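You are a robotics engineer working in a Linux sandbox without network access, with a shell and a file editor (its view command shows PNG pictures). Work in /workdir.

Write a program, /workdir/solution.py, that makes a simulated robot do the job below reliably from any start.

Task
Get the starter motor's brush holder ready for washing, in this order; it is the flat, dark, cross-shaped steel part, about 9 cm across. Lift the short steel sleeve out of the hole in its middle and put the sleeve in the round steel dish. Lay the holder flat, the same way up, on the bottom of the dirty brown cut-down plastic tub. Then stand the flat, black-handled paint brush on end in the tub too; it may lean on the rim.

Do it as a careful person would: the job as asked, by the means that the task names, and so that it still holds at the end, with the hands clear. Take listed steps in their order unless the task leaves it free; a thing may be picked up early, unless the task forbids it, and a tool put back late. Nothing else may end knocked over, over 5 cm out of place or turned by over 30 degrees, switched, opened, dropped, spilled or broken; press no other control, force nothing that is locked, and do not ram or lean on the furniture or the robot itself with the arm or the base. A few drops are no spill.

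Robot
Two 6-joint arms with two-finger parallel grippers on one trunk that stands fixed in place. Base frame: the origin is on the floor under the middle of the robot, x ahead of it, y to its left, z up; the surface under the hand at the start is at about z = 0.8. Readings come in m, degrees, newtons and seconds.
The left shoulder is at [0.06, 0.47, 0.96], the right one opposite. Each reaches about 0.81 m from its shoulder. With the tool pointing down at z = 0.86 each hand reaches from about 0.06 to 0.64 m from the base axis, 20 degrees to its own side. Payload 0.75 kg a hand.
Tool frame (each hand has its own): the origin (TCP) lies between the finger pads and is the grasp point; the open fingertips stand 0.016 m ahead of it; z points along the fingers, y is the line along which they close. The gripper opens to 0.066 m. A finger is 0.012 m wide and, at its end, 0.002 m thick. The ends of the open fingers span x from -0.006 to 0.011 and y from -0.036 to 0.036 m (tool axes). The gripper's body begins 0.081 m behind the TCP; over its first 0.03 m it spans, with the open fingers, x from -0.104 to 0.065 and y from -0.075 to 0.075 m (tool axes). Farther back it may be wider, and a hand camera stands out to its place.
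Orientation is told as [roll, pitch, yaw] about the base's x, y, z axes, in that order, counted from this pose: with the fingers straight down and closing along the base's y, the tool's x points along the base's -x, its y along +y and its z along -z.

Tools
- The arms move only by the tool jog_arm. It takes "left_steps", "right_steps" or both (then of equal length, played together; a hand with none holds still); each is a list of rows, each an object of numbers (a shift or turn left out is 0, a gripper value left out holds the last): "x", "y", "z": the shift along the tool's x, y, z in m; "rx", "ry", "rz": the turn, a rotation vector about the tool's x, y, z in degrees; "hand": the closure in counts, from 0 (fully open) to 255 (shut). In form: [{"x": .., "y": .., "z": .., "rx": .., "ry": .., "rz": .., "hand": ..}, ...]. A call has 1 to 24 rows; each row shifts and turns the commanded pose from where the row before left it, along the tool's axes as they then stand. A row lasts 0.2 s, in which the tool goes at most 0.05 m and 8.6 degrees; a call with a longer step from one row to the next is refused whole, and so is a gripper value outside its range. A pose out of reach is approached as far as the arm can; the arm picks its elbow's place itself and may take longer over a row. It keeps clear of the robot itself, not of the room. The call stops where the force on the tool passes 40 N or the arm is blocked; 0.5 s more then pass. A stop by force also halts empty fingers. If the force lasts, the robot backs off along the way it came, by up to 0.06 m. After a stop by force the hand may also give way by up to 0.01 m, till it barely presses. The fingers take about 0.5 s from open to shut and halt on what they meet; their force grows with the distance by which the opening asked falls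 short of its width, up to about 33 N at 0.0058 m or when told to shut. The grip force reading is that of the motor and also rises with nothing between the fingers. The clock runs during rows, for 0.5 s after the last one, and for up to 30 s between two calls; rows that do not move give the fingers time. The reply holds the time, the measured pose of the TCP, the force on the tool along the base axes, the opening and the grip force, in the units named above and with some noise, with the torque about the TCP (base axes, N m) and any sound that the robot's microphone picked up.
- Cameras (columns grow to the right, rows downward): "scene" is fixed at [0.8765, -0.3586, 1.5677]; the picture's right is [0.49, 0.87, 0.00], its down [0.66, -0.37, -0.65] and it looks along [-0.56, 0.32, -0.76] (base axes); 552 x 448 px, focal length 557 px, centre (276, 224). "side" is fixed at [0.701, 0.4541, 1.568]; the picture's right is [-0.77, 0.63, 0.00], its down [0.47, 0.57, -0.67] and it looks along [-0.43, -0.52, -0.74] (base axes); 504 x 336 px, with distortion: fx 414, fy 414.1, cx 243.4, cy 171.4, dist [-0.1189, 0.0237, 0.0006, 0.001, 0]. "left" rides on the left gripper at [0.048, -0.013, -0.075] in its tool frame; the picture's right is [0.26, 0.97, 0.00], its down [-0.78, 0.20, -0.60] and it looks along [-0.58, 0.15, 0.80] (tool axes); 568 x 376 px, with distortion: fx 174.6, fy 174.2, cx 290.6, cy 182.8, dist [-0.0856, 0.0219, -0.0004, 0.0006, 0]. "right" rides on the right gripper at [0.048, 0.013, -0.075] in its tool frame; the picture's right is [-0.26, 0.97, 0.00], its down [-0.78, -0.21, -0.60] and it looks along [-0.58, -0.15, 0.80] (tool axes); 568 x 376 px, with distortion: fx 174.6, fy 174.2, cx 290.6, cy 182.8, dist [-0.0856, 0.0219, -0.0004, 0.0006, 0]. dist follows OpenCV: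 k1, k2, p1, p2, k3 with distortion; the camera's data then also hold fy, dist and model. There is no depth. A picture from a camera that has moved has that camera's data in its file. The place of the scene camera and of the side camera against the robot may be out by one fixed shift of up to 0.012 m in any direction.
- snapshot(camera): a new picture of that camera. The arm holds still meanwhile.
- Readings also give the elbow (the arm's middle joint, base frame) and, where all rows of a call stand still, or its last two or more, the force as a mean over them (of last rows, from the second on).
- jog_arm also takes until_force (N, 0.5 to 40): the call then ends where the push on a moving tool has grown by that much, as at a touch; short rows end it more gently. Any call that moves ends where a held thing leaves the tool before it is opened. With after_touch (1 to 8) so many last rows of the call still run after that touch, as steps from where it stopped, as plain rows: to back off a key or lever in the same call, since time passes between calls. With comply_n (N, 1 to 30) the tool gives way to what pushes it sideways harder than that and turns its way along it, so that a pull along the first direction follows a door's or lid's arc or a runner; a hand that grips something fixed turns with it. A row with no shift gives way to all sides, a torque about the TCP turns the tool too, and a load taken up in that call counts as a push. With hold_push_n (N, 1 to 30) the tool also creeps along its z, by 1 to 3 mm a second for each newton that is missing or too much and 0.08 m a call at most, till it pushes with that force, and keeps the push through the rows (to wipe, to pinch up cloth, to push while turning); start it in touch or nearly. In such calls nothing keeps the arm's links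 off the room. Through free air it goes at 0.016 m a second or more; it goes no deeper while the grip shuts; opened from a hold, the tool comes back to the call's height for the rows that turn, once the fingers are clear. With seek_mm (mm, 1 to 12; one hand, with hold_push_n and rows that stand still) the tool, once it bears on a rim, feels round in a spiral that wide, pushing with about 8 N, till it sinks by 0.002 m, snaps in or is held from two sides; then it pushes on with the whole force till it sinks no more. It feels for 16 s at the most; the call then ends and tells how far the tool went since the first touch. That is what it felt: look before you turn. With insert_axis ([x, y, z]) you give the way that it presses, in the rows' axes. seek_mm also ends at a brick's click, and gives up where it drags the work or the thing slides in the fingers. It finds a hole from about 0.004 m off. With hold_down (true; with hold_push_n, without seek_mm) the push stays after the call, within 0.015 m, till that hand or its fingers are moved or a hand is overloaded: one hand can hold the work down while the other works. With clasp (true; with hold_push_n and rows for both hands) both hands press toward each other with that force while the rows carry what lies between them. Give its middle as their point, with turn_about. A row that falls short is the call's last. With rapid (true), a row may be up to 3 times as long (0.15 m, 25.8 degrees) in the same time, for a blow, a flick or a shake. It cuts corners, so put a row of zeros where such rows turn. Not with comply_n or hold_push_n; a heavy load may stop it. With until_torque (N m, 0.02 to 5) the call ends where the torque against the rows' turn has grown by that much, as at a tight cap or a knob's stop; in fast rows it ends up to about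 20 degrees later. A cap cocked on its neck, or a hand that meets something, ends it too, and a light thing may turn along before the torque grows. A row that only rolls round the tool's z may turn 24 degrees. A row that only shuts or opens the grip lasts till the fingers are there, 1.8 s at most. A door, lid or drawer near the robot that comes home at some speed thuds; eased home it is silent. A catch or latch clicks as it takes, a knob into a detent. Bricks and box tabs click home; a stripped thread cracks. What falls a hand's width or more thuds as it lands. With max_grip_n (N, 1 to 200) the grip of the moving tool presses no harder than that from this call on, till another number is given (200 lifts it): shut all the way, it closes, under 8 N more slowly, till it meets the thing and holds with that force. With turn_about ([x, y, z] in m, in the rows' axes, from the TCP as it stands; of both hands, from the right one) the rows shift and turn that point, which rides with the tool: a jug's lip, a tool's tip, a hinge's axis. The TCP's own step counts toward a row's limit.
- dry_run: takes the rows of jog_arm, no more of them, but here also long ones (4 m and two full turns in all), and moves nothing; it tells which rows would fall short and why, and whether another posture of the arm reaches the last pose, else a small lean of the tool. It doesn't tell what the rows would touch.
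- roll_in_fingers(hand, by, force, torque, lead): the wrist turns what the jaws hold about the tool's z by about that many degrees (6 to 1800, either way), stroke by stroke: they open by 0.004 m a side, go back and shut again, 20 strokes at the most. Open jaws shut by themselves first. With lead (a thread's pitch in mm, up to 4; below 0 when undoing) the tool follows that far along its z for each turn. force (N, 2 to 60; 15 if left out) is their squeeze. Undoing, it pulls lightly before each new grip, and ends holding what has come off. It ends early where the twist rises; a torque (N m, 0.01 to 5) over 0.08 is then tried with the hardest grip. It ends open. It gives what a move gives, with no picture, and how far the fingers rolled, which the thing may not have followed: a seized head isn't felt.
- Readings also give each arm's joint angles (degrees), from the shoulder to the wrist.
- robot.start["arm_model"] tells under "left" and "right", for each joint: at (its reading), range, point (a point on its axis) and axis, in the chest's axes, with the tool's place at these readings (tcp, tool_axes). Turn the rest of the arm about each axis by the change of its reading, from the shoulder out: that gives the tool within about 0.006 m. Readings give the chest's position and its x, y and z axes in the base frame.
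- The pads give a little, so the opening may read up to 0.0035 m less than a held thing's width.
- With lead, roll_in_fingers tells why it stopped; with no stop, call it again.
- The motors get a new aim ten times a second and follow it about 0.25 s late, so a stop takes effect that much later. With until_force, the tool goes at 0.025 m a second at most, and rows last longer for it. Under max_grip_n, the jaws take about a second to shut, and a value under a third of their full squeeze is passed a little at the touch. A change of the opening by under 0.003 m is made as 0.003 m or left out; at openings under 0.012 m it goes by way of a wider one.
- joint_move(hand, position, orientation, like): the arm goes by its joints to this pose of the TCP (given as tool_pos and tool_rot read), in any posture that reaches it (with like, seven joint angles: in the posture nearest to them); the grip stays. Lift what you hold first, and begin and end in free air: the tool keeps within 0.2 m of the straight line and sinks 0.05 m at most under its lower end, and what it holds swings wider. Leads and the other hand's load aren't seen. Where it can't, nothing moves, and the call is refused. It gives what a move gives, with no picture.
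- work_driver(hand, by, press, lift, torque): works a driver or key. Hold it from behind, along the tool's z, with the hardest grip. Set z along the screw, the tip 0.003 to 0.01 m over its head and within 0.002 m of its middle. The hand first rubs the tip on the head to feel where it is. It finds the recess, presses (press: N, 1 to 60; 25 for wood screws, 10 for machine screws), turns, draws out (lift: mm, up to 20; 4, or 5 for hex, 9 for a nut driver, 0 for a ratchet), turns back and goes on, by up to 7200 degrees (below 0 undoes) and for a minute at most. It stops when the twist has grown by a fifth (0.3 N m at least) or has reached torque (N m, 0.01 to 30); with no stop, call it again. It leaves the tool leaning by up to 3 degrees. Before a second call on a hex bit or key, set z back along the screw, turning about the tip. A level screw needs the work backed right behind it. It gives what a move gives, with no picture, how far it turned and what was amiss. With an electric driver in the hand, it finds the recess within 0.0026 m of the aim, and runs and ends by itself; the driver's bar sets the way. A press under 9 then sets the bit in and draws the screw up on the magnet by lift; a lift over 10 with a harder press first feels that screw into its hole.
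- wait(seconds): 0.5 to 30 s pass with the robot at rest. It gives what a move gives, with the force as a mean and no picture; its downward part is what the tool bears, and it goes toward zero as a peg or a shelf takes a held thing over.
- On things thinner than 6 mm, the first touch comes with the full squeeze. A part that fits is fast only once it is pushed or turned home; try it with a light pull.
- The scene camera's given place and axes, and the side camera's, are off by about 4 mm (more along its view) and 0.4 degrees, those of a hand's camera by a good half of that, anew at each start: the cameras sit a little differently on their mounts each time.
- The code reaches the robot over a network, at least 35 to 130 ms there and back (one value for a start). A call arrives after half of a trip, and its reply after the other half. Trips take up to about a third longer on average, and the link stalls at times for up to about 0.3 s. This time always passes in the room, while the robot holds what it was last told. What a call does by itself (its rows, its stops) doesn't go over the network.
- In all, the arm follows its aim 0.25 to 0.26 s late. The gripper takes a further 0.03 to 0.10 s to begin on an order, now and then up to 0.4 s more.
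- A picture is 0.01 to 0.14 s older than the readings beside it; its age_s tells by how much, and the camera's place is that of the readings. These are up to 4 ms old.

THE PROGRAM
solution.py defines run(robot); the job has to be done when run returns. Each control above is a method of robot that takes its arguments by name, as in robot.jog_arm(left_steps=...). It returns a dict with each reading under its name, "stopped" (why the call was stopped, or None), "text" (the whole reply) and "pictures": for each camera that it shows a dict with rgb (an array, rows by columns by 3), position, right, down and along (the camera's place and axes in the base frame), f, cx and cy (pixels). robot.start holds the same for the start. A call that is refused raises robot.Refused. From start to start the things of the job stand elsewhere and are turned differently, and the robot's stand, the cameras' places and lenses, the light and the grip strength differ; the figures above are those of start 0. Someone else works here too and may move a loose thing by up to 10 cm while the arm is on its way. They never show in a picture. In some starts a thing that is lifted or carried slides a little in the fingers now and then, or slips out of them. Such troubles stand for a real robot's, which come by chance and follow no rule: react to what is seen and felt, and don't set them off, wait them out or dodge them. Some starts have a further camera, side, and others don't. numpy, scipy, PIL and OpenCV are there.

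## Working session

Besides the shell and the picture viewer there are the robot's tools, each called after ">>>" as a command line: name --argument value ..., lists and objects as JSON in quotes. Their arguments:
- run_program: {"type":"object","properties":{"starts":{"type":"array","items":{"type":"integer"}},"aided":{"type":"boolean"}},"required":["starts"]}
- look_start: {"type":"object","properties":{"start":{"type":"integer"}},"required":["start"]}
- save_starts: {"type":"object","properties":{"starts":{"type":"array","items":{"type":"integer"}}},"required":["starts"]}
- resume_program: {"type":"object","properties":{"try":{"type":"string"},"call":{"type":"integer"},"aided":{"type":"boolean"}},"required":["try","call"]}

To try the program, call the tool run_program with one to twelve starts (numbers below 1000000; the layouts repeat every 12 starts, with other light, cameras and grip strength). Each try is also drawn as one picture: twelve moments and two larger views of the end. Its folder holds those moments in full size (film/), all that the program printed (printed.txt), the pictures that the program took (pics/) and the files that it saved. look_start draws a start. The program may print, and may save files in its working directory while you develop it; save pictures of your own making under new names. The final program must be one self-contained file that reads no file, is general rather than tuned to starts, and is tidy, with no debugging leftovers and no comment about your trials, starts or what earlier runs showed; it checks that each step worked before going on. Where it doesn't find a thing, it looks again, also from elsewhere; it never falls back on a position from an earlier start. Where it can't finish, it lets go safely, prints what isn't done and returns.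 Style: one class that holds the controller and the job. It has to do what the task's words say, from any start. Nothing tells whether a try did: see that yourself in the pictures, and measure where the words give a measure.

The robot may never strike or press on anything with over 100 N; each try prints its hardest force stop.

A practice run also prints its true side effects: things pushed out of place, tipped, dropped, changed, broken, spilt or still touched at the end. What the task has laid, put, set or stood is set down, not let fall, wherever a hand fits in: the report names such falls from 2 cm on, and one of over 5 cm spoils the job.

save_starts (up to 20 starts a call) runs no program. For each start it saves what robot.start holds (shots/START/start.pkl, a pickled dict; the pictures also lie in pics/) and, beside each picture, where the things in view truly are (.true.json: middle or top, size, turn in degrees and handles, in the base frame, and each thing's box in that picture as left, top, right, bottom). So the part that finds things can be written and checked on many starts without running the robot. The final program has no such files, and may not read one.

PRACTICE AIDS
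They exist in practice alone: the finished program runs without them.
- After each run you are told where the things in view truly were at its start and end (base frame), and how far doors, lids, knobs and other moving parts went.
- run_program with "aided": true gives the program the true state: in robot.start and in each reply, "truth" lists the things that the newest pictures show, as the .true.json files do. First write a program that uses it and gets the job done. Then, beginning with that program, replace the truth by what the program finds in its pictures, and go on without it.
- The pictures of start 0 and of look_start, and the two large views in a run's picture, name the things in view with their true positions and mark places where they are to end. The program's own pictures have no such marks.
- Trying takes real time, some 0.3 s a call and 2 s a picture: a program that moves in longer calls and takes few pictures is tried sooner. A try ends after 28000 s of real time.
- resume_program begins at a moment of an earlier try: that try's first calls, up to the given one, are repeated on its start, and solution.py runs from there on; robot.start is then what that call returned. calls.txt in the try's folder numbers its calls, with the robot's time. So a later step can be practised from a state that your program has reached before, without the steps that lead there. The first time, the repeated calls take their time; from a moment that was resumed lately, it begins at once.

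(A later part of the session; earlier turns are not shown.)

```bash
cd /workdir && ls && wc -l src/*.py dev/* && cat src/00_head.py src/10_init.py src/20_arm.py
```

```text
dev
pics
runs
shots
solution.py
src
start0
   134 src/00_head.py
    10 src/10_init.py
   151 src/20_arm.py
   195 src/30_vision.py
   104 src/40_plan.py
    53 src/50_find.py
   212 src/60_job.py
    10 dev/an1.py
    15 dev/an2.py
    41 dev/base.py
     3 dev/build.sh
    24 dev/clear.py
    25 dev/clear2.py
   859 dev/core.py
    15 dev/crop.py
    55 dev/dbg.py
    20 dev/e1.py
    42 dev/e2.py
    25 dev/e3.py
    61 dev/e4.py
    65 dev/e5.py
    25 dev/e6.py
    19 dev/e7.py
    14 dev/e8.py
    23 dev/fing.py
    39 dev/fitf.py
    49 dev/fith.py
    29 dev/kin.py
    10 dev/lst.py
    18 dev/mnt.py
    14 dev/mont.py
    42 dev/rv.py
    19 dev/scal.py
    20 dev/t_cal.py
    16 dev/t_plan.py
    20 dev/t_scene.py
    38 dev/t_stand.py
    29 dev/vis.py
     6 dev/zm.py
  2549 total
"""Get a starter motor's brush holder ready for washing.

The sleeve goes from the holder into the steel dish, the holder into the tub, and the paint
brush is stood in the tub after it. Things are found by matching their edges: roughly in the
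fixed cameras, then exactly in the camera of the hand that is about to touch them, which
cancels the error of that arm's readings. Poses are 4 x 4 matrices in the base frame, lengths
are in metres and angles in degrees. A hand's pose is that of the point between its finger tips.
"""
from types import SimpleNamespace

import cv2
import numpy as np
from scipy import ndimage
from scipy.spatial import distance
from scipy.spatial.transform import Rotation

TABLE = 0.8
BENCH = (0.20, 0.72, -0.52, 0.46)       # x and y range in which things are looked for
SIDE = {"left": -1, "right": 1}
JOINTS = [0, 1, 3, 4, 5, 6]             # the readings that belong to real joints
TIPS = np.array([0.0035, 0.0, 0.016])   # the finger tips in the tool frame
OPEN = 0.066
STRETCH = 0.599                         # the farthest that a wrist is taken from its shoulder
BEARABLE = 1.6                          # the most strain that a plan may have
DETOUR = 4.0                            # the strain that is worth setting a thing down to take it anew
ATTEMPTS = 10
# How far friction and weight leave each joint from its aim, when it turns up and when it turns down.
LAG = np.array([[-0.2, -0.55, -0.4, -0.3, -0.15, -0.25], [0.1, 1.6, 0.4, 0.1, 0.35, 0.3]])

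SLEEVE = SimpleNamespace(radius=0.015, wall=0.0026, height=0.018)
HOLDER = SimpleNamespace(inner=0.0152, outer=0.0368, half=0.0086, wall=0.0016, height=0.0128)
TUB = SimpleNamespace(radius=0.0555, height=0.074, floor=0.004, floor_radius=0.051)
DISH = SimpleNamespace(radius=0.0745, height=0.042, floor=0.013, floor_radius=0.062)
BRUSH = SimpleNamespace(length=0.197, width=0.042, thickness=0.013, handle=0.014)
FOOT_LIMIT = np.sqrt(TUB.floor_radius ** 2 - BRUSH.width ** 2 / 4)    # how far out the brush fits on the tub's floor
YAWS = {"sleeve": [0], "holder": range(-45, 45, 5), "tub": [0], "dish": [0], "brush": range(0, 360, 3)}


def shift(x=0.0, y=0.0, z=0.0):
    pose = np.eye(4)
    pose[:3, 3] = x, y, z
    return pose


def turn(axes, *angles):
    """Turns about the named axes, each about the axis as the turns before left it."""
    pose = np.eye(4)
    pose[:3, :3] = Rotation.from_euler(axes.upper(), np.squeeze(angles), degrees=True).as_matrix()
    return pose


def nudge(step):
    """The pose for a shift and a rotation vector."""
    pose = shift(*step[:3])
    pose[:3, :3] = Rotation.from_rotvec(step[3:], degrees=True).as_matrix()
    return pose


def between(first, second):
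    """The shift and rotation vector from one pose to another, in the first one's axes."""
    change = np.linalg.inv(first) @ second
    return np.r_[change[:3, 3], Rotation.from_matrix(change[:3, :3]).as_rotvec(degrees=True)]


def apply(pose, points):
    return np.asarray(points) @ pose[:3, :3].T + pose[:3, 3]


def bearing(vector):
    return np.degrees(np.arctan2(vector[1], vector[0]))


def wrap(angle):
    return (angle + 180) % 360 - 180


def slope(pose):
    """How far a pose's z axis is from upright."""
    return np.degrees(np.arccos(np.clip(pose[2, 2], -1, 1)))


def level(pose, height=0.0):
    """The pose made upright, at a height over the table."""
    return shift(*pose[:2, 3], TABLE + height) @ turn("z", bearing(pose[:2, 0]))


def apart(first, second):
    """The level distance between two poses."""
    return np.hypot(*(first[:2, 3] - second[:2, 3]))


def pointing(tilt, roll=0):
    """A hand that points down, with its fingers swung toward +x by tilt and rolled about themselves."""
    return turn("yz", 180 - tilt, roll)


def grid(xs, ys, zs):
    return np.stack(np.meshgrid(xs, ys, zs), -1).reshape(-1, 3)


def line(start, end, count, width=0.0):
    """Samples of an edge, as rows of point, direction and width (above 0 for a bright strip)."""
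    start, end = np.array(start, float), np.array(end, float)
    along = (end - start) / np.linalg.norm(end - start)
    return np.array([np.r_[point, along, width] for point in np.linspace(start, end, count)])


def ring(radius, height, count, width=0.0):
    angles = np.linspace(0, 2 * np.pi, count, endpoint=False)
    return np.array([[radius * np.cos(a), radius * np.sin(a), height, -np.sin(a), np.cos(a), 0, width]
                     for a in angles])


def placed(pose, edges):
    return np.c_[apply(pose, edges[:, :3]), edges[:, 3:6] @ pose[:3, :3].T, edges[:, 6]]


# Points that enclose each thing.
OUTLINES = {
    "sleeve": grid((-0.015, 0.015), (-0.015, 0.015), (0, SLEEVE.height)),
    "holder": grid((-0.037, 0, 0.037), (-0.037, 0, 0.037), 0),
    "brush": grid(np.linspace(-0.0985, 0.0985, 6), (-0.021, 0.021), 0.0065),
    "tub": ring(TUB.radius, TUB.height, 8)[:, :3],
    "dish": ring(DISH.radius, DISH.height, 8)[:, :3],
}


class Setback(Exception):
    """An attempt at a step went wrong, and another may be made."""


class WashJob:
    """Controls both arms and does the job."""


    def __init__(self, robot):
        self.robot = robot
        self.reading = robot.start
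        self.shapes = self.make_shapes()
        self.arms = {name: self.make_arm(name) for name in SIDE}
        self.fixed_cameras = [name for name in robot.start["pictures"] if name not in SIDE]
        self.places = {}        # the last seen pose of each thing that is not lost
        self.bench = []         # points at which things were seen to lie on the bench
        self.load = None        # what a hand holds, and how

    # ---------------------------------------------------------------- arms

    def make_arm(self, name):
        start = self.robot.start
        model = start["arm_model"][name]
        shoulder, elbow, wrist = (np.array(model["point"][i]) for i in (1, 3, 5))
        upper = np.linalg.norm(elbow - shoulder)
        arm = SimpleNamespace(
            name=name, side=SIDE[name], shoulder=shoulder + start["chest position"], upper=upper,
            crank=np.degrees(np.arccos((elbow - shoulder)[2] / upper)) - model["at"][1],
            fore=np.linalg.norm(wrist - elbow),
            to_tips=TIPS + [0, 0, np.linalg.norm(model["tcp"] - wrist)],
            limits=np.array(model["range"])[JOINTS], lag=LAG.copy(), way=np.zeros(6), parked=False)
        arm.aim = self.joints(arm)
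        arm.given_mount = np.linalg.inv(self.hand(arm)) @ self.camera_pose(start["pictures"][name])
        arm.mount = arm.given_mount.copy()
        arm.points = self.hand_points(arm)
        return arm

    def hand(self, arm):
        """The hand's pose as it is read."""
        roll, pitch, yaw = self.reading[f"{arm.name}_tool_rot"]
        return shift(*self.reading[f"{arm.name}_tool_pos"]) @ turn("zyx", yaw, pitch, roll) \
            @ turn("y", 180) @ shift(*TIPS)

    def joints(self, arm):
        return np.array(self.reading[f"{arm.name}_joint angles"], float)[JOINTS]

    def width(self, arm):
        return self.reading[f"{arm.name}_width"]

    @staticmethod
    def forward(arm, q):
        waist = shift(*arm.shoulder) @ turn("z", arm.side * q[0])
        elbow = waist @ turn("y", q[1] + arm.crank) @ shift(z=arm.upper) @ turn("y", q[2] - arm.crank)
        return elbow @ shift(z=arm.fore) @ turn("zyz", arm.side * q[3], q[4], arm.side * q[5]) \
            @ shift(*arm.to_tips)

    @staticmethod
    def inverse(arm, pose):
        """The joint angles for a hand pose, elbow up; beyond its reach the arm is stretched."""
        wrist = apply(pose, -arm.to_tips) - arm.shoulder
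        cosine = (wrist @ wrist - arm.upper ** 2 - arm.fore ** 2) / (2 * arm.upper * arm.fore)
        bend = np.arccos(np.clip(cosine, -1, 1))
        upper = np.arctan2(np.hypot(*wrist[:2]), wrist[2]) \
            - np.arctan2(arm.fore * np.sin(bend), arm.upper + arm.fore * np.cos(bend))
        upper, bend = np.degrees([upper, bend])
        rest = turn("zy", bearing(wrist), upper + bend).T @ pose
        return np.array([arm.side * bearing(wrist), upper - arm.crank, bend + arm.crank,
                         arm.side * bearing(rest[:2, 2]), slope(rest),
                         arm.side * bearing([-rest[2, 0], rest[2, 1]])])

    @staticmethod
    def stretch(arm, pose):
        return np.linalg.norm(apply(pose, -arm.to_tips) - arm.shoulder)

    def within_reach(self, arm, pose):
        """The pose, leaned about the finger tips as far as the arm needs to get there."""
        for _ in range(50):
            if self.stretch(arm, pose) <= STRETCH:
                break
            axis = np.cross(arm.to_tips, apply(np.linalg.inv(pose), arm.shoulder))
            pose = pose @ nudge(np.r_[0, 0, 0, -0.5 * axis / np.linalg.norm(axis)])
        return pose

    def drive(self, arm, path, opening=None, touching=False, **options):
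        """Lead the joints along a path, each aimed ahead by what its friction holds it back."""
        before = self.joints(arm)
        path = np.unwrap(np.vstack([before, path]), period=360, axis=0)
        path = np.clip(path, arm.limits[:, 0] + 1, arm.limits[:, 1] - 1)
        way, aims = np.zeros(6), []
        for index in range(1, len(path)):
            ahead = path[min(index + 1, len(path) - 1)] - path[index - 1]
            way = np.where(np.abs(ahead) > 0.06, np.sign(ahead), way)
            lag = arm.lag.mean(0) + way * (arm.lag[0] - arm.lag[1]) / 2
            aims += [path[index] - lag] if aims else [before - lag, path[index] - lag]
        self.send(arm, aims + aims[-1:], opening, **options)
        if not touching:
            after = self.joints(arm)
            moved = ((after - before) * way > 0.15) & (np.abs(after - path[-1]) < 2)
            arm.lag += 0.5 * (after - arm.aim - arm.lag) * (moved & (way == [[1], [-1]]))
            arm.lag = np.clip(arm.lag, LAG - 0.8, LAG + 0.8)

    def send(self, arm, aims, opening=None, **options):
        """Turn joint aims into rows of jog_arm and play them."""
        rows, last = [], self.forward(arm, arm.aim) @ shift(*-TIPS)
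        for aim in aims:
            goal = self.forward(arm, aim) @ shift(*-TIPS)
            step = between(last, goal)
            count = int(max(np.linalg.norm(step[:3]) / 0.048, np.linalg.norm(step[3:]) / 8.4)) + 1
            for left in range(count, 0, -1):
                step = between(last, goal) / left
                rows.append(dict(zip(("x", "y", "z", "rx", "ry", "rz"), map(float, step))))
                last = last @ nudge(step)
        if opening is not None:
            rows[0]["hand"] = float(np.clip(255 * (1 - opening / OPEN), 0, 255))
        arm.aim, arm.parked = np.array(aims[-1]), False
        for first in range(0, len(rows), 24):
            self.reading = self.robot.jog_arm(**{f"{arm.name}_steps": rows[first:first + 24]}, **options)
            if self.reading["stopped"]:
                arm.aim = self.joints(arm)
                raise Setback(f"the {arm.name} arm was stopped: {self.reading['stopped']}")

    def fingers(self, arm, opening, **options):
        """Stop pressing on whatever the hand touches, then move the fingers."""
        self.drive(arm, [self.joints(arm)], touching=True)
        self.send(arm, [arm.aim] * 7, opening, **options)

    def straight(self, arm, goal, pace=0.02, **options):
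        """Move the hand along a straight line, by pace in each row."""
        start = self.forward(arm, self.joints(arm))
        step = between(start, self.within_reach(arm, goal))
        count = int(max(np.linalg.norm(step[:3]) / pace, np.linalg.norm(step[3:]) / 5)) + 1
        path = [self.inverse(arm, start @ nudge(step * k / count)) for k in range(1, count + 1)]
        self.drive(arm, path, **options)

    def swing(self, arm, goal, pace=0.03, **options):
        """Move the hand with all joints turning evenly, raised wherever it would pass too low."""
        start, end = self.joints(arm), self.inverse(arm, self.within_reach(arm, goal))
        poses = [self.forward(arm, q) for q in np.linspace(start, end, 7)]
        steps = np.array([between(a, b) for a, b in zip(poses, poses[1:])])
        count = int(6 * max(np.linalg.norm(steps[:, :3], axis=1).max() / pace,
                            np.linalg.norm(steps[:, 3:], axis=1).max() / 7.5)) + 1
        path = np.linspace(start, end, count + 1)
        for q in path[:-1]:
            for _ in range(40):
                if self.headroom(arm, self.forward(arm, q)) >= 0:
                    break
                q[1] -= 0.4
        self.drive(arm, path, **options)

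    def rise(self, arm):
        """Lift the hand straight up till it is free to swing."""
        hand = self.hand(arm)
        lack = -self.headroom(arm, hand)
        if lack > 0.005:
            self.straight(arm, shift(z=lack) @ hand, pace=0.01, touching=True)

    def park(self, arm):
        """Take a hand out of the way of the other one and of the fixed cameras."""
        if not arm.parked:
            self.swing(arm, shift(0.28, -0.40 * arm.side, 1.03) @ turn("z", 15 * arm.side) @ pointing(0), pace=0.04)
            arm.parked = True

    def bring(self, arm, goal, **options):
        """Swing one hand to a pose, with the other one out of its way."""
        for other in self.arms.values():
            if other is not arm:
                self.park(other)
        self.swing(arm, goal, **options)
```

```bash
cd /workdir && cat src/30_vision.py
```

```text
    # ---------------------------------------------------------------- vision

    @staticmethod
    def make_shapes():
        """The edges of each thing; its origin lies in the middle of what it stands on."""
        side, end, top = HOLDER.half - HOLDER.wall / 2, HOLDER.outer - HOLDER.wall / 2, HOLDER.height
        box = np.vstack([line((0.018, y, top), (end - 0.002, y, top), 8, HOLDER.wall) for y in (-side, side)]
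                        + [line((end, 0.002 - side, top), (end, side - 0.002, top), 6, HOLDER.wall)])
        outline = [((-0.090, 0.0075), (-0.030, 0.0062), 16), ((-0.022, 0.008), (0.001, 0.0185), 8),
                   ((0.007, 0.020), (0.013, 0.020), 3), ((0.019, 0.021), (0.050, 0.021), 10)]
        brush = [line((a[0], s * a[1], 0.011), (b[0], s * b[1], 0.011), count)
                 for a, b, count in outline for s in (-1, 1)]
        brush += [line((x, -half, 0.012), (x, half, 0.012), count)
                  for x, half, count in ((-0.0985, 0.003, 3), (0.0155, 0.018, 10), (0.0535, 0.018, 6))]
        return {
            "holder": np.vstack([placed(turn("z", angle), box) for angle in (0, 90, 180, 270)]),
            "sleeve": ring(SLEEVE.radius - SLEEVE.wall / 2, SLEEVE.height, 36, SLEEVE.wall),
            "tub": ring(TUB.radius, TUB.height, 90, 0.0016),
            "dish": ring(DISH.radius, DISH.height, 90),
            "brush": np.vstack(brush),
        }

    @staticmethod
    def finger_edges(opening):
        """The edges of both fingers that their own camera sees."""
        edges = []
        for s in (-1, 1):
            def inner(x, lean, back):
                return x + lean * back, s * (opening / 2 + 0.1033 * back), -back

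            def outer(back):
                return 0.0048 + 0.205 * back, s * (opening / 2 + 0.0024 + 0.429 * back), -back

            edges += [line(inner(-0.005, -0.363, 0.003), inner(-0.005, -0.363, 0.06), 20),
                      line(inner(-0.003, 0, 0), inner(0.003, 0, 0), 5),
                      line(inner(0.005, 0.193, 0.008), inner(0.005, 0.193, 0.045), 12),
                      line(outer(0.003), outer(0.036), 14),
                      line(inner(0.0052, -0.367, 0.026), inner(0.0052, -0.367, 0.057), 10),
                      line(inner(-0.0047, 0.195, 0.026), inner(-0.0047, 0.195, 0.047), 10)]
        return np.vstack(edges)

    @staticmethod
    def finger_corners(opening, s):
        """Sections of one finger from its tip to its root, four corners each."""
        sections = ((0, -0.005, 0.005, 0.0024), (0.05, -0.0235, 0.015, 0.024), (0.058, -0.026, 0.0235, 0.027),
                    (0.064, -0.028, 0.026, 0.028), (0.072, -0.029, 0.024, 0.028), (0.09, -0.023, 0.019, 0.028))
        return np.array([[(x, s * (opening / 2 + y), -back) for x in (rear, front) for y in (0.1033 * back, thick)]
                         for back, rear, front, thick in sections])

    @staticmethod
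    def camera_pose(picture):
        pose = shift(*picture["position"])
        axes = np.array([picture[key] for key in ("right", "down", "along")], float).T
        pose[:3, :3] = Rotation.from_matrix(axes).as_matrix()
        return pose

    def make_view(self, camera, picture):
        """A picture with its camera's pose and lens, and a mask of what the fingers leave free."""
        rgb = np.asarray(picture["rgb"], np.float32)
        view = SimpleNamespace(
            pose=self.camera_pose(picture), image=np.sqrt(rgb + 4), free=np.ones(rgb.shape[:2], np.uint8),
            focal=np.array([picture["f"], picture.get("fy", picture["f"])]),
            centre=np.array([picture["cx"], picture["cy"]]) - 0.5,
            lens=np.array(picture.get("dist", np.zeros(5)), float), hand=None)
        if camera in SIDE:
            arm = self.arms[camera]
            view.hand = view.pose @ np.linalg.inv(arm.given_mount)
            view.pose = view.hand @ arm.mount
            for s in (-1, 1):
                corners = self.finger_corners(self.width(arm), s)
                for near, far in zip(corners, corners[1:]):
                    points = np.linspace(near, far, 6).reshape(-1, 3)
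                    pixels, ahead = self.project(view, apply(view.hand, points))
                    if ahead.sum() > 2:
                        cv2.fillConvexPoly(view.free, cv2.convexHull(pixels[ahead].round().astype(np.int32)), 0)
            view.free[-len(rgb) // 4:] = 0
        view.free[[0, -1]] = view.free[:, [0, -1]] = 0
        view.free = cv2.erode(view.free, np.ones((5, 5), np.uint8))
        return view

    def look(self, camera):
        return self.make_view(camera, self.robot.snapshot(camera=camera)["pictures"][camera])

    @staticmethod
    def project(view, points):
        """The pixels of points, and which of the points lie within the lens's field."""
        local = (points - view.pose[:3, 3]) @ view.pose[:3, :3]
        ahead = local[..., 2] > np.hypot(local[..., 0], local[..., 1]) / 3
        x, y = (np.where(ahead, local[..., i] / np.maximum(local[..., 2], 1e-6), 3) for i in (0, 1))
        k1, k2, p1, p2, k3 = view.lens
        r = x * x + y * y
        gain = 1 + r * (k1 + r * (k2 + r * k3))
        bent = np.stack([x * gain + 2 * p1 * x * y + p2 * (r + 2 * x * x),
                         y * gain + 2 * p2 * x * y + p1 * (r + 2 * y * y)], -1)
        return bent * view.focal + view.centre, ahead

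    @staticmethod
    def sample(image, pixels, method=cv2.INTER_LINEAR):
        pixels = pixels.astype(np.float32)
        return cv2.remap(image, pixels[..., 0], pixels[..., 1], method)

    def shown(self, view, points):
        pixels, ahead = self.project(view, points)
        return ahead & (self.sample(view.free, pixels[None], cv2.INTER_NEAREST)[0] > 0)

    def search(self, view, edges, plane, area, yaws, cell, keep=3):
        """The poses on a plane at which a shape's edges run most like those in the picture."""
        margin = int(np.hypot(edges[:, 0], edges[:, 1]).max() / cell) + 2
        xs, ys = (np.arange(low - margin * cell, high + margin * cell, cell) for low, high in (area[:2], area[2:]))
        cells = apply(plane, np.stack(np.broadcast_arrays(xs[None], ys[:, None], np.median(edges[:, 2])), -1))
        pixels, ahead = self.project(view, cells)
        free = cv2.erode(self.sample(view.free, pixels, cv2.INTER_NEAREST) * ahead, np.ones((3, 3), np.uint8))
        if not free.any():
            return []
        zoom = np.median(np.linalg.norm(np.diff(pixels, axis=1), axis=-1)[free[:, 1:] > 0])
        flat = self.sample(cv2.GaussianBlur(view.image, (0, 0), max(0.5, 0.5 * zoom)), pixels)
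        gx, gy = cv2.Scharr(flat, -1, 1, 0), cv2.Scharr(flat, -1, 0, 1)
        xx, yy, xy = (cv2.GaussianBlur(part.sum(-1), (0, 0), 0.9) for part in (gx * gx, gy * gy, gx * gy))
        weight = free / (xx + yy + 3 * np.median((xx + yy)[free > 0]) + 1e-6)
        fields = np.stack([(yy - xx) * weight, -2 * xy * weight, free]).astype(np.float32)
        rows, columns = len(ys) - 2 * margin, len(xs) - 2 * margin
        best, best_yaw = np.full((rows, columns), -1, np.float32), np.zeros((rows, columns))
        for yaw in yaws:
            total, count = np.zeros((2, rows, columns), np.float32)
            for x, y, _, dx, dy, _, _ in placed(turn("z", yaw), edges):
                row, column = margin + int(round(y / cell)), margin + int(round(x / cell))
                part = fields[:, row:row + rows, column:column + columns]
                total += part[0] * np.float32(dx * dx - dy * dy) + part[1] * np.float32(2 * dx * dy)
                count += part[2]
            score = total / np.maximum(count, 0.7 * len(edges))
            best_yaw[score > best] = yaw
            best = np.maximum(best, score)
        peaks = np.argwhere(best == ndimage.maximum_filter(best, 9))
        peaks = sorted(map(tuple, peaks), key=lambda peak: -best[peak])[:keep]
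        return [(float(best[r, c]), plane @ shift(xs[margin + c], ys[margin + r]) @ turn("z", best_yaw[r, c]))
                for r, c in peaks]

    def match(self, view, edges, span):
        """For each edge sample: where it should be seen, its normal there, how far along that
        normal the picture's strongest such edge lies within span pixels, and its strength."""
        pixels = self.project(view, edges[:, :3])[0]
        along = self.project(view, edges[:, :3] + 1e-4 * edges[:, 3:6])[0] - pixels
        along /= np.linalg.norm(along, axis=1, keepdims=True) + 1e-12
        normal = along[:, ::-1] * [1, -1]
        thickness = view.focal[0] * edges[:, 6] / np.linalg.norm(edges[:, :3] - view.pose[:3, 3], axis=1)
        gap = np.where(edges[:, 6] > 0, np.maximum(1.6, 0.6 * thickness + 0.9), 0.8)[:, None]
        offsets = np.arange(-span, span + 0.01, 0.25)

        def profile(extra):
            points = pixels[:, None] + normal[:, None] * (offsets + extra)[..., None]
            return sum(self.sample(view.image, points + k * along[:, None], cv2.INTER_CUBIC) for k in (-1.5, 0, 1.5)) / 3

        low, middle, high = profile(-gap), profile(0 * gap), profile(gap)
        strip = (middle - (low + high) / 2 - 0.25 * np.abs(high - low)).mean(-1)
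        step = np.sqrt(((high - low) ** 2).mean(-1))
        response = ndimage.gaussian_filter1d(np.where(edges[:, 6:] > 0, strip, step), 2, axis=1)
        index = (response * (1 - 0.4 * (offsets / span) ** 2)).argmax(1)
        return pixels, normal, offsets[index], response[np.arange(len(edges)), index]

    def refine(self, view, edges, pose, sigma, spans=(4, 3, 2, 2, 1.5), rest=None):
        """Fit a shape's pose to a picture. sigma tells how far each of its six freedoms may
        plausibly lie from the pose rest. Gives the pose and the share of edges that were found."""
        rest = pose if rest is None else rest
        sigma = np.array(sigma, float)
        probes = np.diag([1e-4] * 3 + [0.05] * 3)
        for span in spans:
            seen = edges[self.shown(view, apply(pose, edges[:, :3]))]
            if len(seen) < 0.25 * len(edges):
                return pose, 0.0
            pixels, normal, offset, strength = self.match(view, placed(pose, seen), span)
            slopes = np.array([((self.project(view, apply(pose @ nudge(probe), seen[:, :3]))[0] - pixels) * normal)
                               .sum(1) / probe.sum() for probe in probes]).T * sigma
            trust = np.clip(strength / (np.median(strength) + 1e-6), 0.01, 1) * min(1, 40 / len(seen))
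            away, step = between(rest, pose) / sigma, np.zeros(6)
            for scale in (span, span / 2, 0.6, 0.5, 0.5):
                weights = trust / (0.16 * (1 + ((offset - slopes @ step) / scale) ** 2))
                step = np.linalg.solve(slopes.T * weights @ slopes + np.eye(6), slopes.T * weights @ offset - away)
            pose = pose @ nudge(step * sigma)
        offset = self.match(view, placed(pose, seen), 4)[2]
        return pose, float((np.abs(offset) <= 1).sum() / max(len(seen), 0.6 * len(edges)))

    def calibrate(self, arm, pictures):
        """Find where the hand's camera sits from how it sees its own open fingers."""
        edges = self.finger_edges(self.width(arm))
        views = [self.make_view(arm.name, picture) for picture in pictures]
        view = views[0]
        view.free[:] = 1
        view.image = np.mean([other.image for other in views], axis=0)
        starts = grid((-0.003, 0, 0.003), (-0.003, 0, 0.003), (-0.005, 0, 0.005))
        pose, share = max((self.refine(view, edges, view.hand @ shift(*start), [0.004] * 3 + [0.3] * 3, rest=view.hand)
                           for start in starts), key=lambda fit: fit[1])
        if share > 0.6:
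            arm.mount = np.linalg.inv(pose) @ view.pose
        return share
```

```bash
cd /workdir && cat src/40_plan.py src/50_find.py
```

```text
    # ---------------------------------------------------------------- planning

    def hand_points(self, arm):
        """Points on the half open fingers, on their rail and on the two camera housings."""
        fingers = [np.linspace(near, far, 5).reshape(-1, 3) for corners in (self.finger_corners(0.04, s) for s in (-1, 1))
                   for near, far in zip(corners, corners[1:])]
        plates = [grid(np.linspace(*xs, 6), np.linspace(*ys, count), -back) for xs, ys, count, back in (
            ((-0.0335, 0.0205), (-0.075, 0.075), 16, 0.092),
            ((0.0385, 0.0605), (0.002 * arm.side, 0.024 * arm.side), 3, 0.088),
            ((-0.1135, -0.0535), (-0.023, 0.023), 6, 0.124))]
        return np.vstack(fingers + plates)

    def cups(self):
        return [(self.places[name], cup) for name, cup in (("tub", TUB), ("dish", DISH)) if name in self.places]

    def headroom(self, arm, pose):
        """How far a hand and its load are over the least height at which they may travel."""
        points = arm.points
        if self.load and self.load.arm is arm:
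            points = np.vstack([points, apply(self.load.pose, OUTLINES[self.load.name])])
        points = apply(pose, points)
        ground = np.full(len(points), 0.04)
        for place, cup in self.cups():
            beside = np.hypot(*(points - place[:3, 3])[:, :2].T) - cup.radius - 0.025
            if cup is TUB:
                beside = np.minimum(beside, place[0, 3] + cup.radius - points[:, 0])    # unknown things lie behind it
            ground = np.maximum(ground, cup.height + 0.018 - np.maximum(beside, 0))
        return (points[:, 2] - TABLE - ground).min()

    def clearance(self, arm, pose):
        """The least distance of a hand from the walls of the tub and the dish, and of its body from the table."""
        points = apply(pose, arm.points) - [0, 0, TABLE]
        gaps = [points[arm.points[:, 2] < -0.08, 2].min()]
        for place, cup in self.cups():
            beside = np.hypot(*(points - place[:3, 3])[:, :2].T) - cup.radius
            gaps.append(np.hypot(beside, np.maximum(points[:, 2] - cup.height, 0)).min())
        return min(gaps)

    def strain(self, arm, poses, tight=False):
        """How hard a series of hand poses is: near 0 if easy, and over 1 if it asks too much of the
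        arm's reach or joints or, unless it is meant to be tight, leaves too little room."""
        worst = np.zeros(4)
        for pose in poses:
            q = self.inverse(arm, pose)
            slack = np.minimum(q - arm.limits[:, 0], arm.limits[:, 1] - q)[[0, 1, 3, 4, 5]].min()
            worst = np.maximum(worst, [(self.stretch(arm, pose) - 0.53) / (STRETCH + 0.004 - 0.53),
                                       (30 - slack) / 24, (30 - q[4]) / 22,
                                       0 if tight else (0.025 - self.clearance(arm, pose)) / 0.02])
        return (worst ** 4).sum()

    def best_way(self, arm, step, grasp):
        """The easiest way to put a thing in its place from this grasp, and its strain."""
        goal = level(self.places[step.goal])

        def cost(bother, way):
            poses = [goal @ pose @ grasp.pose for pose in way]
            twist = self.inverse(arm, poses[0])[5] - self.joints(arm)[5] if self.load else 0
            return bother + self.strain(arm, poses, tight=step.name == "holder") + (twist / 400) ** 2

        return min(((cost(bother, way), way) for bother, way in step.ways(grasp)),
                   key=lambda option: option[0], default=(np.inf, None))

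    def lookout(self, arm, point, sights, avoid=None):
        """The easiest hand pose from which an arm's camera has a point in plain view, along one of the
        sights (bother, bearing from the point, elevation, distance), and clear of the points to avoid."""
        def cost(bother, pose):
            gap = 1 if avoid is None else distance.cdist(apply(pose, arm.points), avoid).min()
            return bother + self.strain(arm, [pose]) + (max(0.07 - gap, 0) / 0.02) ** 2 \
                + (max(0.02 - self.headroom(arm, pose), 0) / 0.02) ** 2

        options = [(bother, shift(*point) @ turn("zy", azimuth, -90 - elevation) @ shift(z=-span)
                    @ turn("zx", roll, -18) @ np.linalg.inv(arm.mount))
                   for bother, azimuth, elevation, span in sights for roll in range(0, 360, 30)]
        return min(options, key=lambda option: cost(*option))[1]

    def choose(self, step):
        """The arm, the side of the thing and the grasp that suit both pick and place, or else the pick."""
        options = []
        for arm in self.arms.values():
            for grasp in step.grasps():
                onward = min(self.best_way(arm, step, grasp)[0], DETOUR)
                for side in grasp.sides:
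                    base = level(self.places[step.name]) @ turn("z", side)
                    strain = self.strain(arm, [base @ pose for pose in grasp.stages + [grasp.pose]])
                    options.append((strain + grasp.bother + onward + DETOUR * (strain > BEARABLE), arm, side, grasp))
        cost, arm, side, grasp = min(options, key=lambda option: option[0])
        if cost > 3 * DETOUR:
            raise Setback(f"neither hand can get at the {step.name}")
        return arm, side, grasp

    def free_spots(self, name):
        """Places on the bench with room around them, from the one that both arms reach best."""
        corners = np.array(self.bench)
        others = [(place, np.abs(OUTLINES[other]).max()) for other, place in self.places.items() if other != name]
        spots = [shift(*(share * first + (1 - share) * second), TABLE) for first in corners for second in corners
                 for share in (0.1, 0.3, 0.5)]

        def cost(spot):
            room = min([apart(spot, place) - size for place, size in others]) - np.abs(OUTLINES[name]).max()
            return max(np.linalg.norm(spot[:3, 3] - arm.shoulder) for arm in self.arms.values()) \
                + 10 * max(0.035 - room, 0)

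        return sorted(spots, key=cost)

    # ---------------------------------------------------------------- finding things

    def find(self, view, name, plane, reach, yaws, cell, heights=(0,), keep=1):
        """Fits of a shape around a pose, best first; their quality runs from 0 to 2."""
        area = reach if np.ndim(reach) else (-reach, reach, -reach, reach)
        sigma = [0.02, 0.02, 0.004, 0.5, 0.5, 10] if view.hand is None else [0.02, 0.02, 0.008, 3, 3, 10]
        edges, fits = self.shapes[name], []
        for height in heights:
            for score, start in self.search(view, edges, plane @ shift(z=height), area, yaws, cell, keep):
                twists = (0, -4, 4) if name == "brush" else (0,)
                pose, share = max((self.refine(view, edges, start @ turn("z", twist), sigma) for twist in twists),
                                  key=lambda fit: fit[1])
                fits.append(SimpleNamespace(pose=pose, score=score, share=share, quality=score + share))
        return sorted(fits, key=lambda fit: -fit.quality)

    def survey(self, views, names):
        """Look for things all over the bench in the fixed cameras' pictures."""
        for name in names:
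            fits = [fit for view in views
                    for fit in self.find(view, name, shift(z=TABLE), BENCH, YAWS[name], 0.002, keep=4)
                    if all(apart(fit.pose, place) > cup.radius for place, cup in self.cups())]
            best = max(fits, key=lambda fit: fit.quality, default=None)
            if best and best.quality > 1.0:
                self.places[name] = level(best.pose)
                self.bench.append(best.pose[:2, 3])

    def locate(self, *names):
        """Make sure that these things have known places."""
        lost = [name for name in names if name not in self.places]
        if lost:
            for arm in self.arms.values():
                self.park(arm)
            self.survey([self.look(camera) for camera in self.fixed_cameras], lost)
        for name in lost:
            if name not in self.places:
                raise Setback(f"the {name} was not found")

    def track(self, arm, name, shape=None):
        """Measure a thing's pose with a hand's camera; it is a setback if it has gone or moved far."""
        view, guess, shape = self.look(arm.name), self.places[name], shape or name
        yaws = [0] if len(YAWS[shape]) == 1 else range(-12, 13, 3)
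        fits = self.find(view, shape, guess, 0.03, yaws, 0.0012, (-0.006, 0, 0.006))
        if not fits or fits[0].quality < 1.45:
            fits += self.find(view, shape, guess, 0.14, YAWS[shape], 0.0018, keep=3)
        best = max(fits, key=lambda fit: fit.quality, default=None)
        if not best or best.quality < 1.1:
            del self.places[name]
            raise Setback(f"the {name} is not where it was")
        self.places[name] = best.pose
        step = between(guess, best.pose)
        if np.hypot(*step[:2]) > 0.035 or abs(step[5]) > 20:
            raise Setback(f"the {name} has been moved")
```

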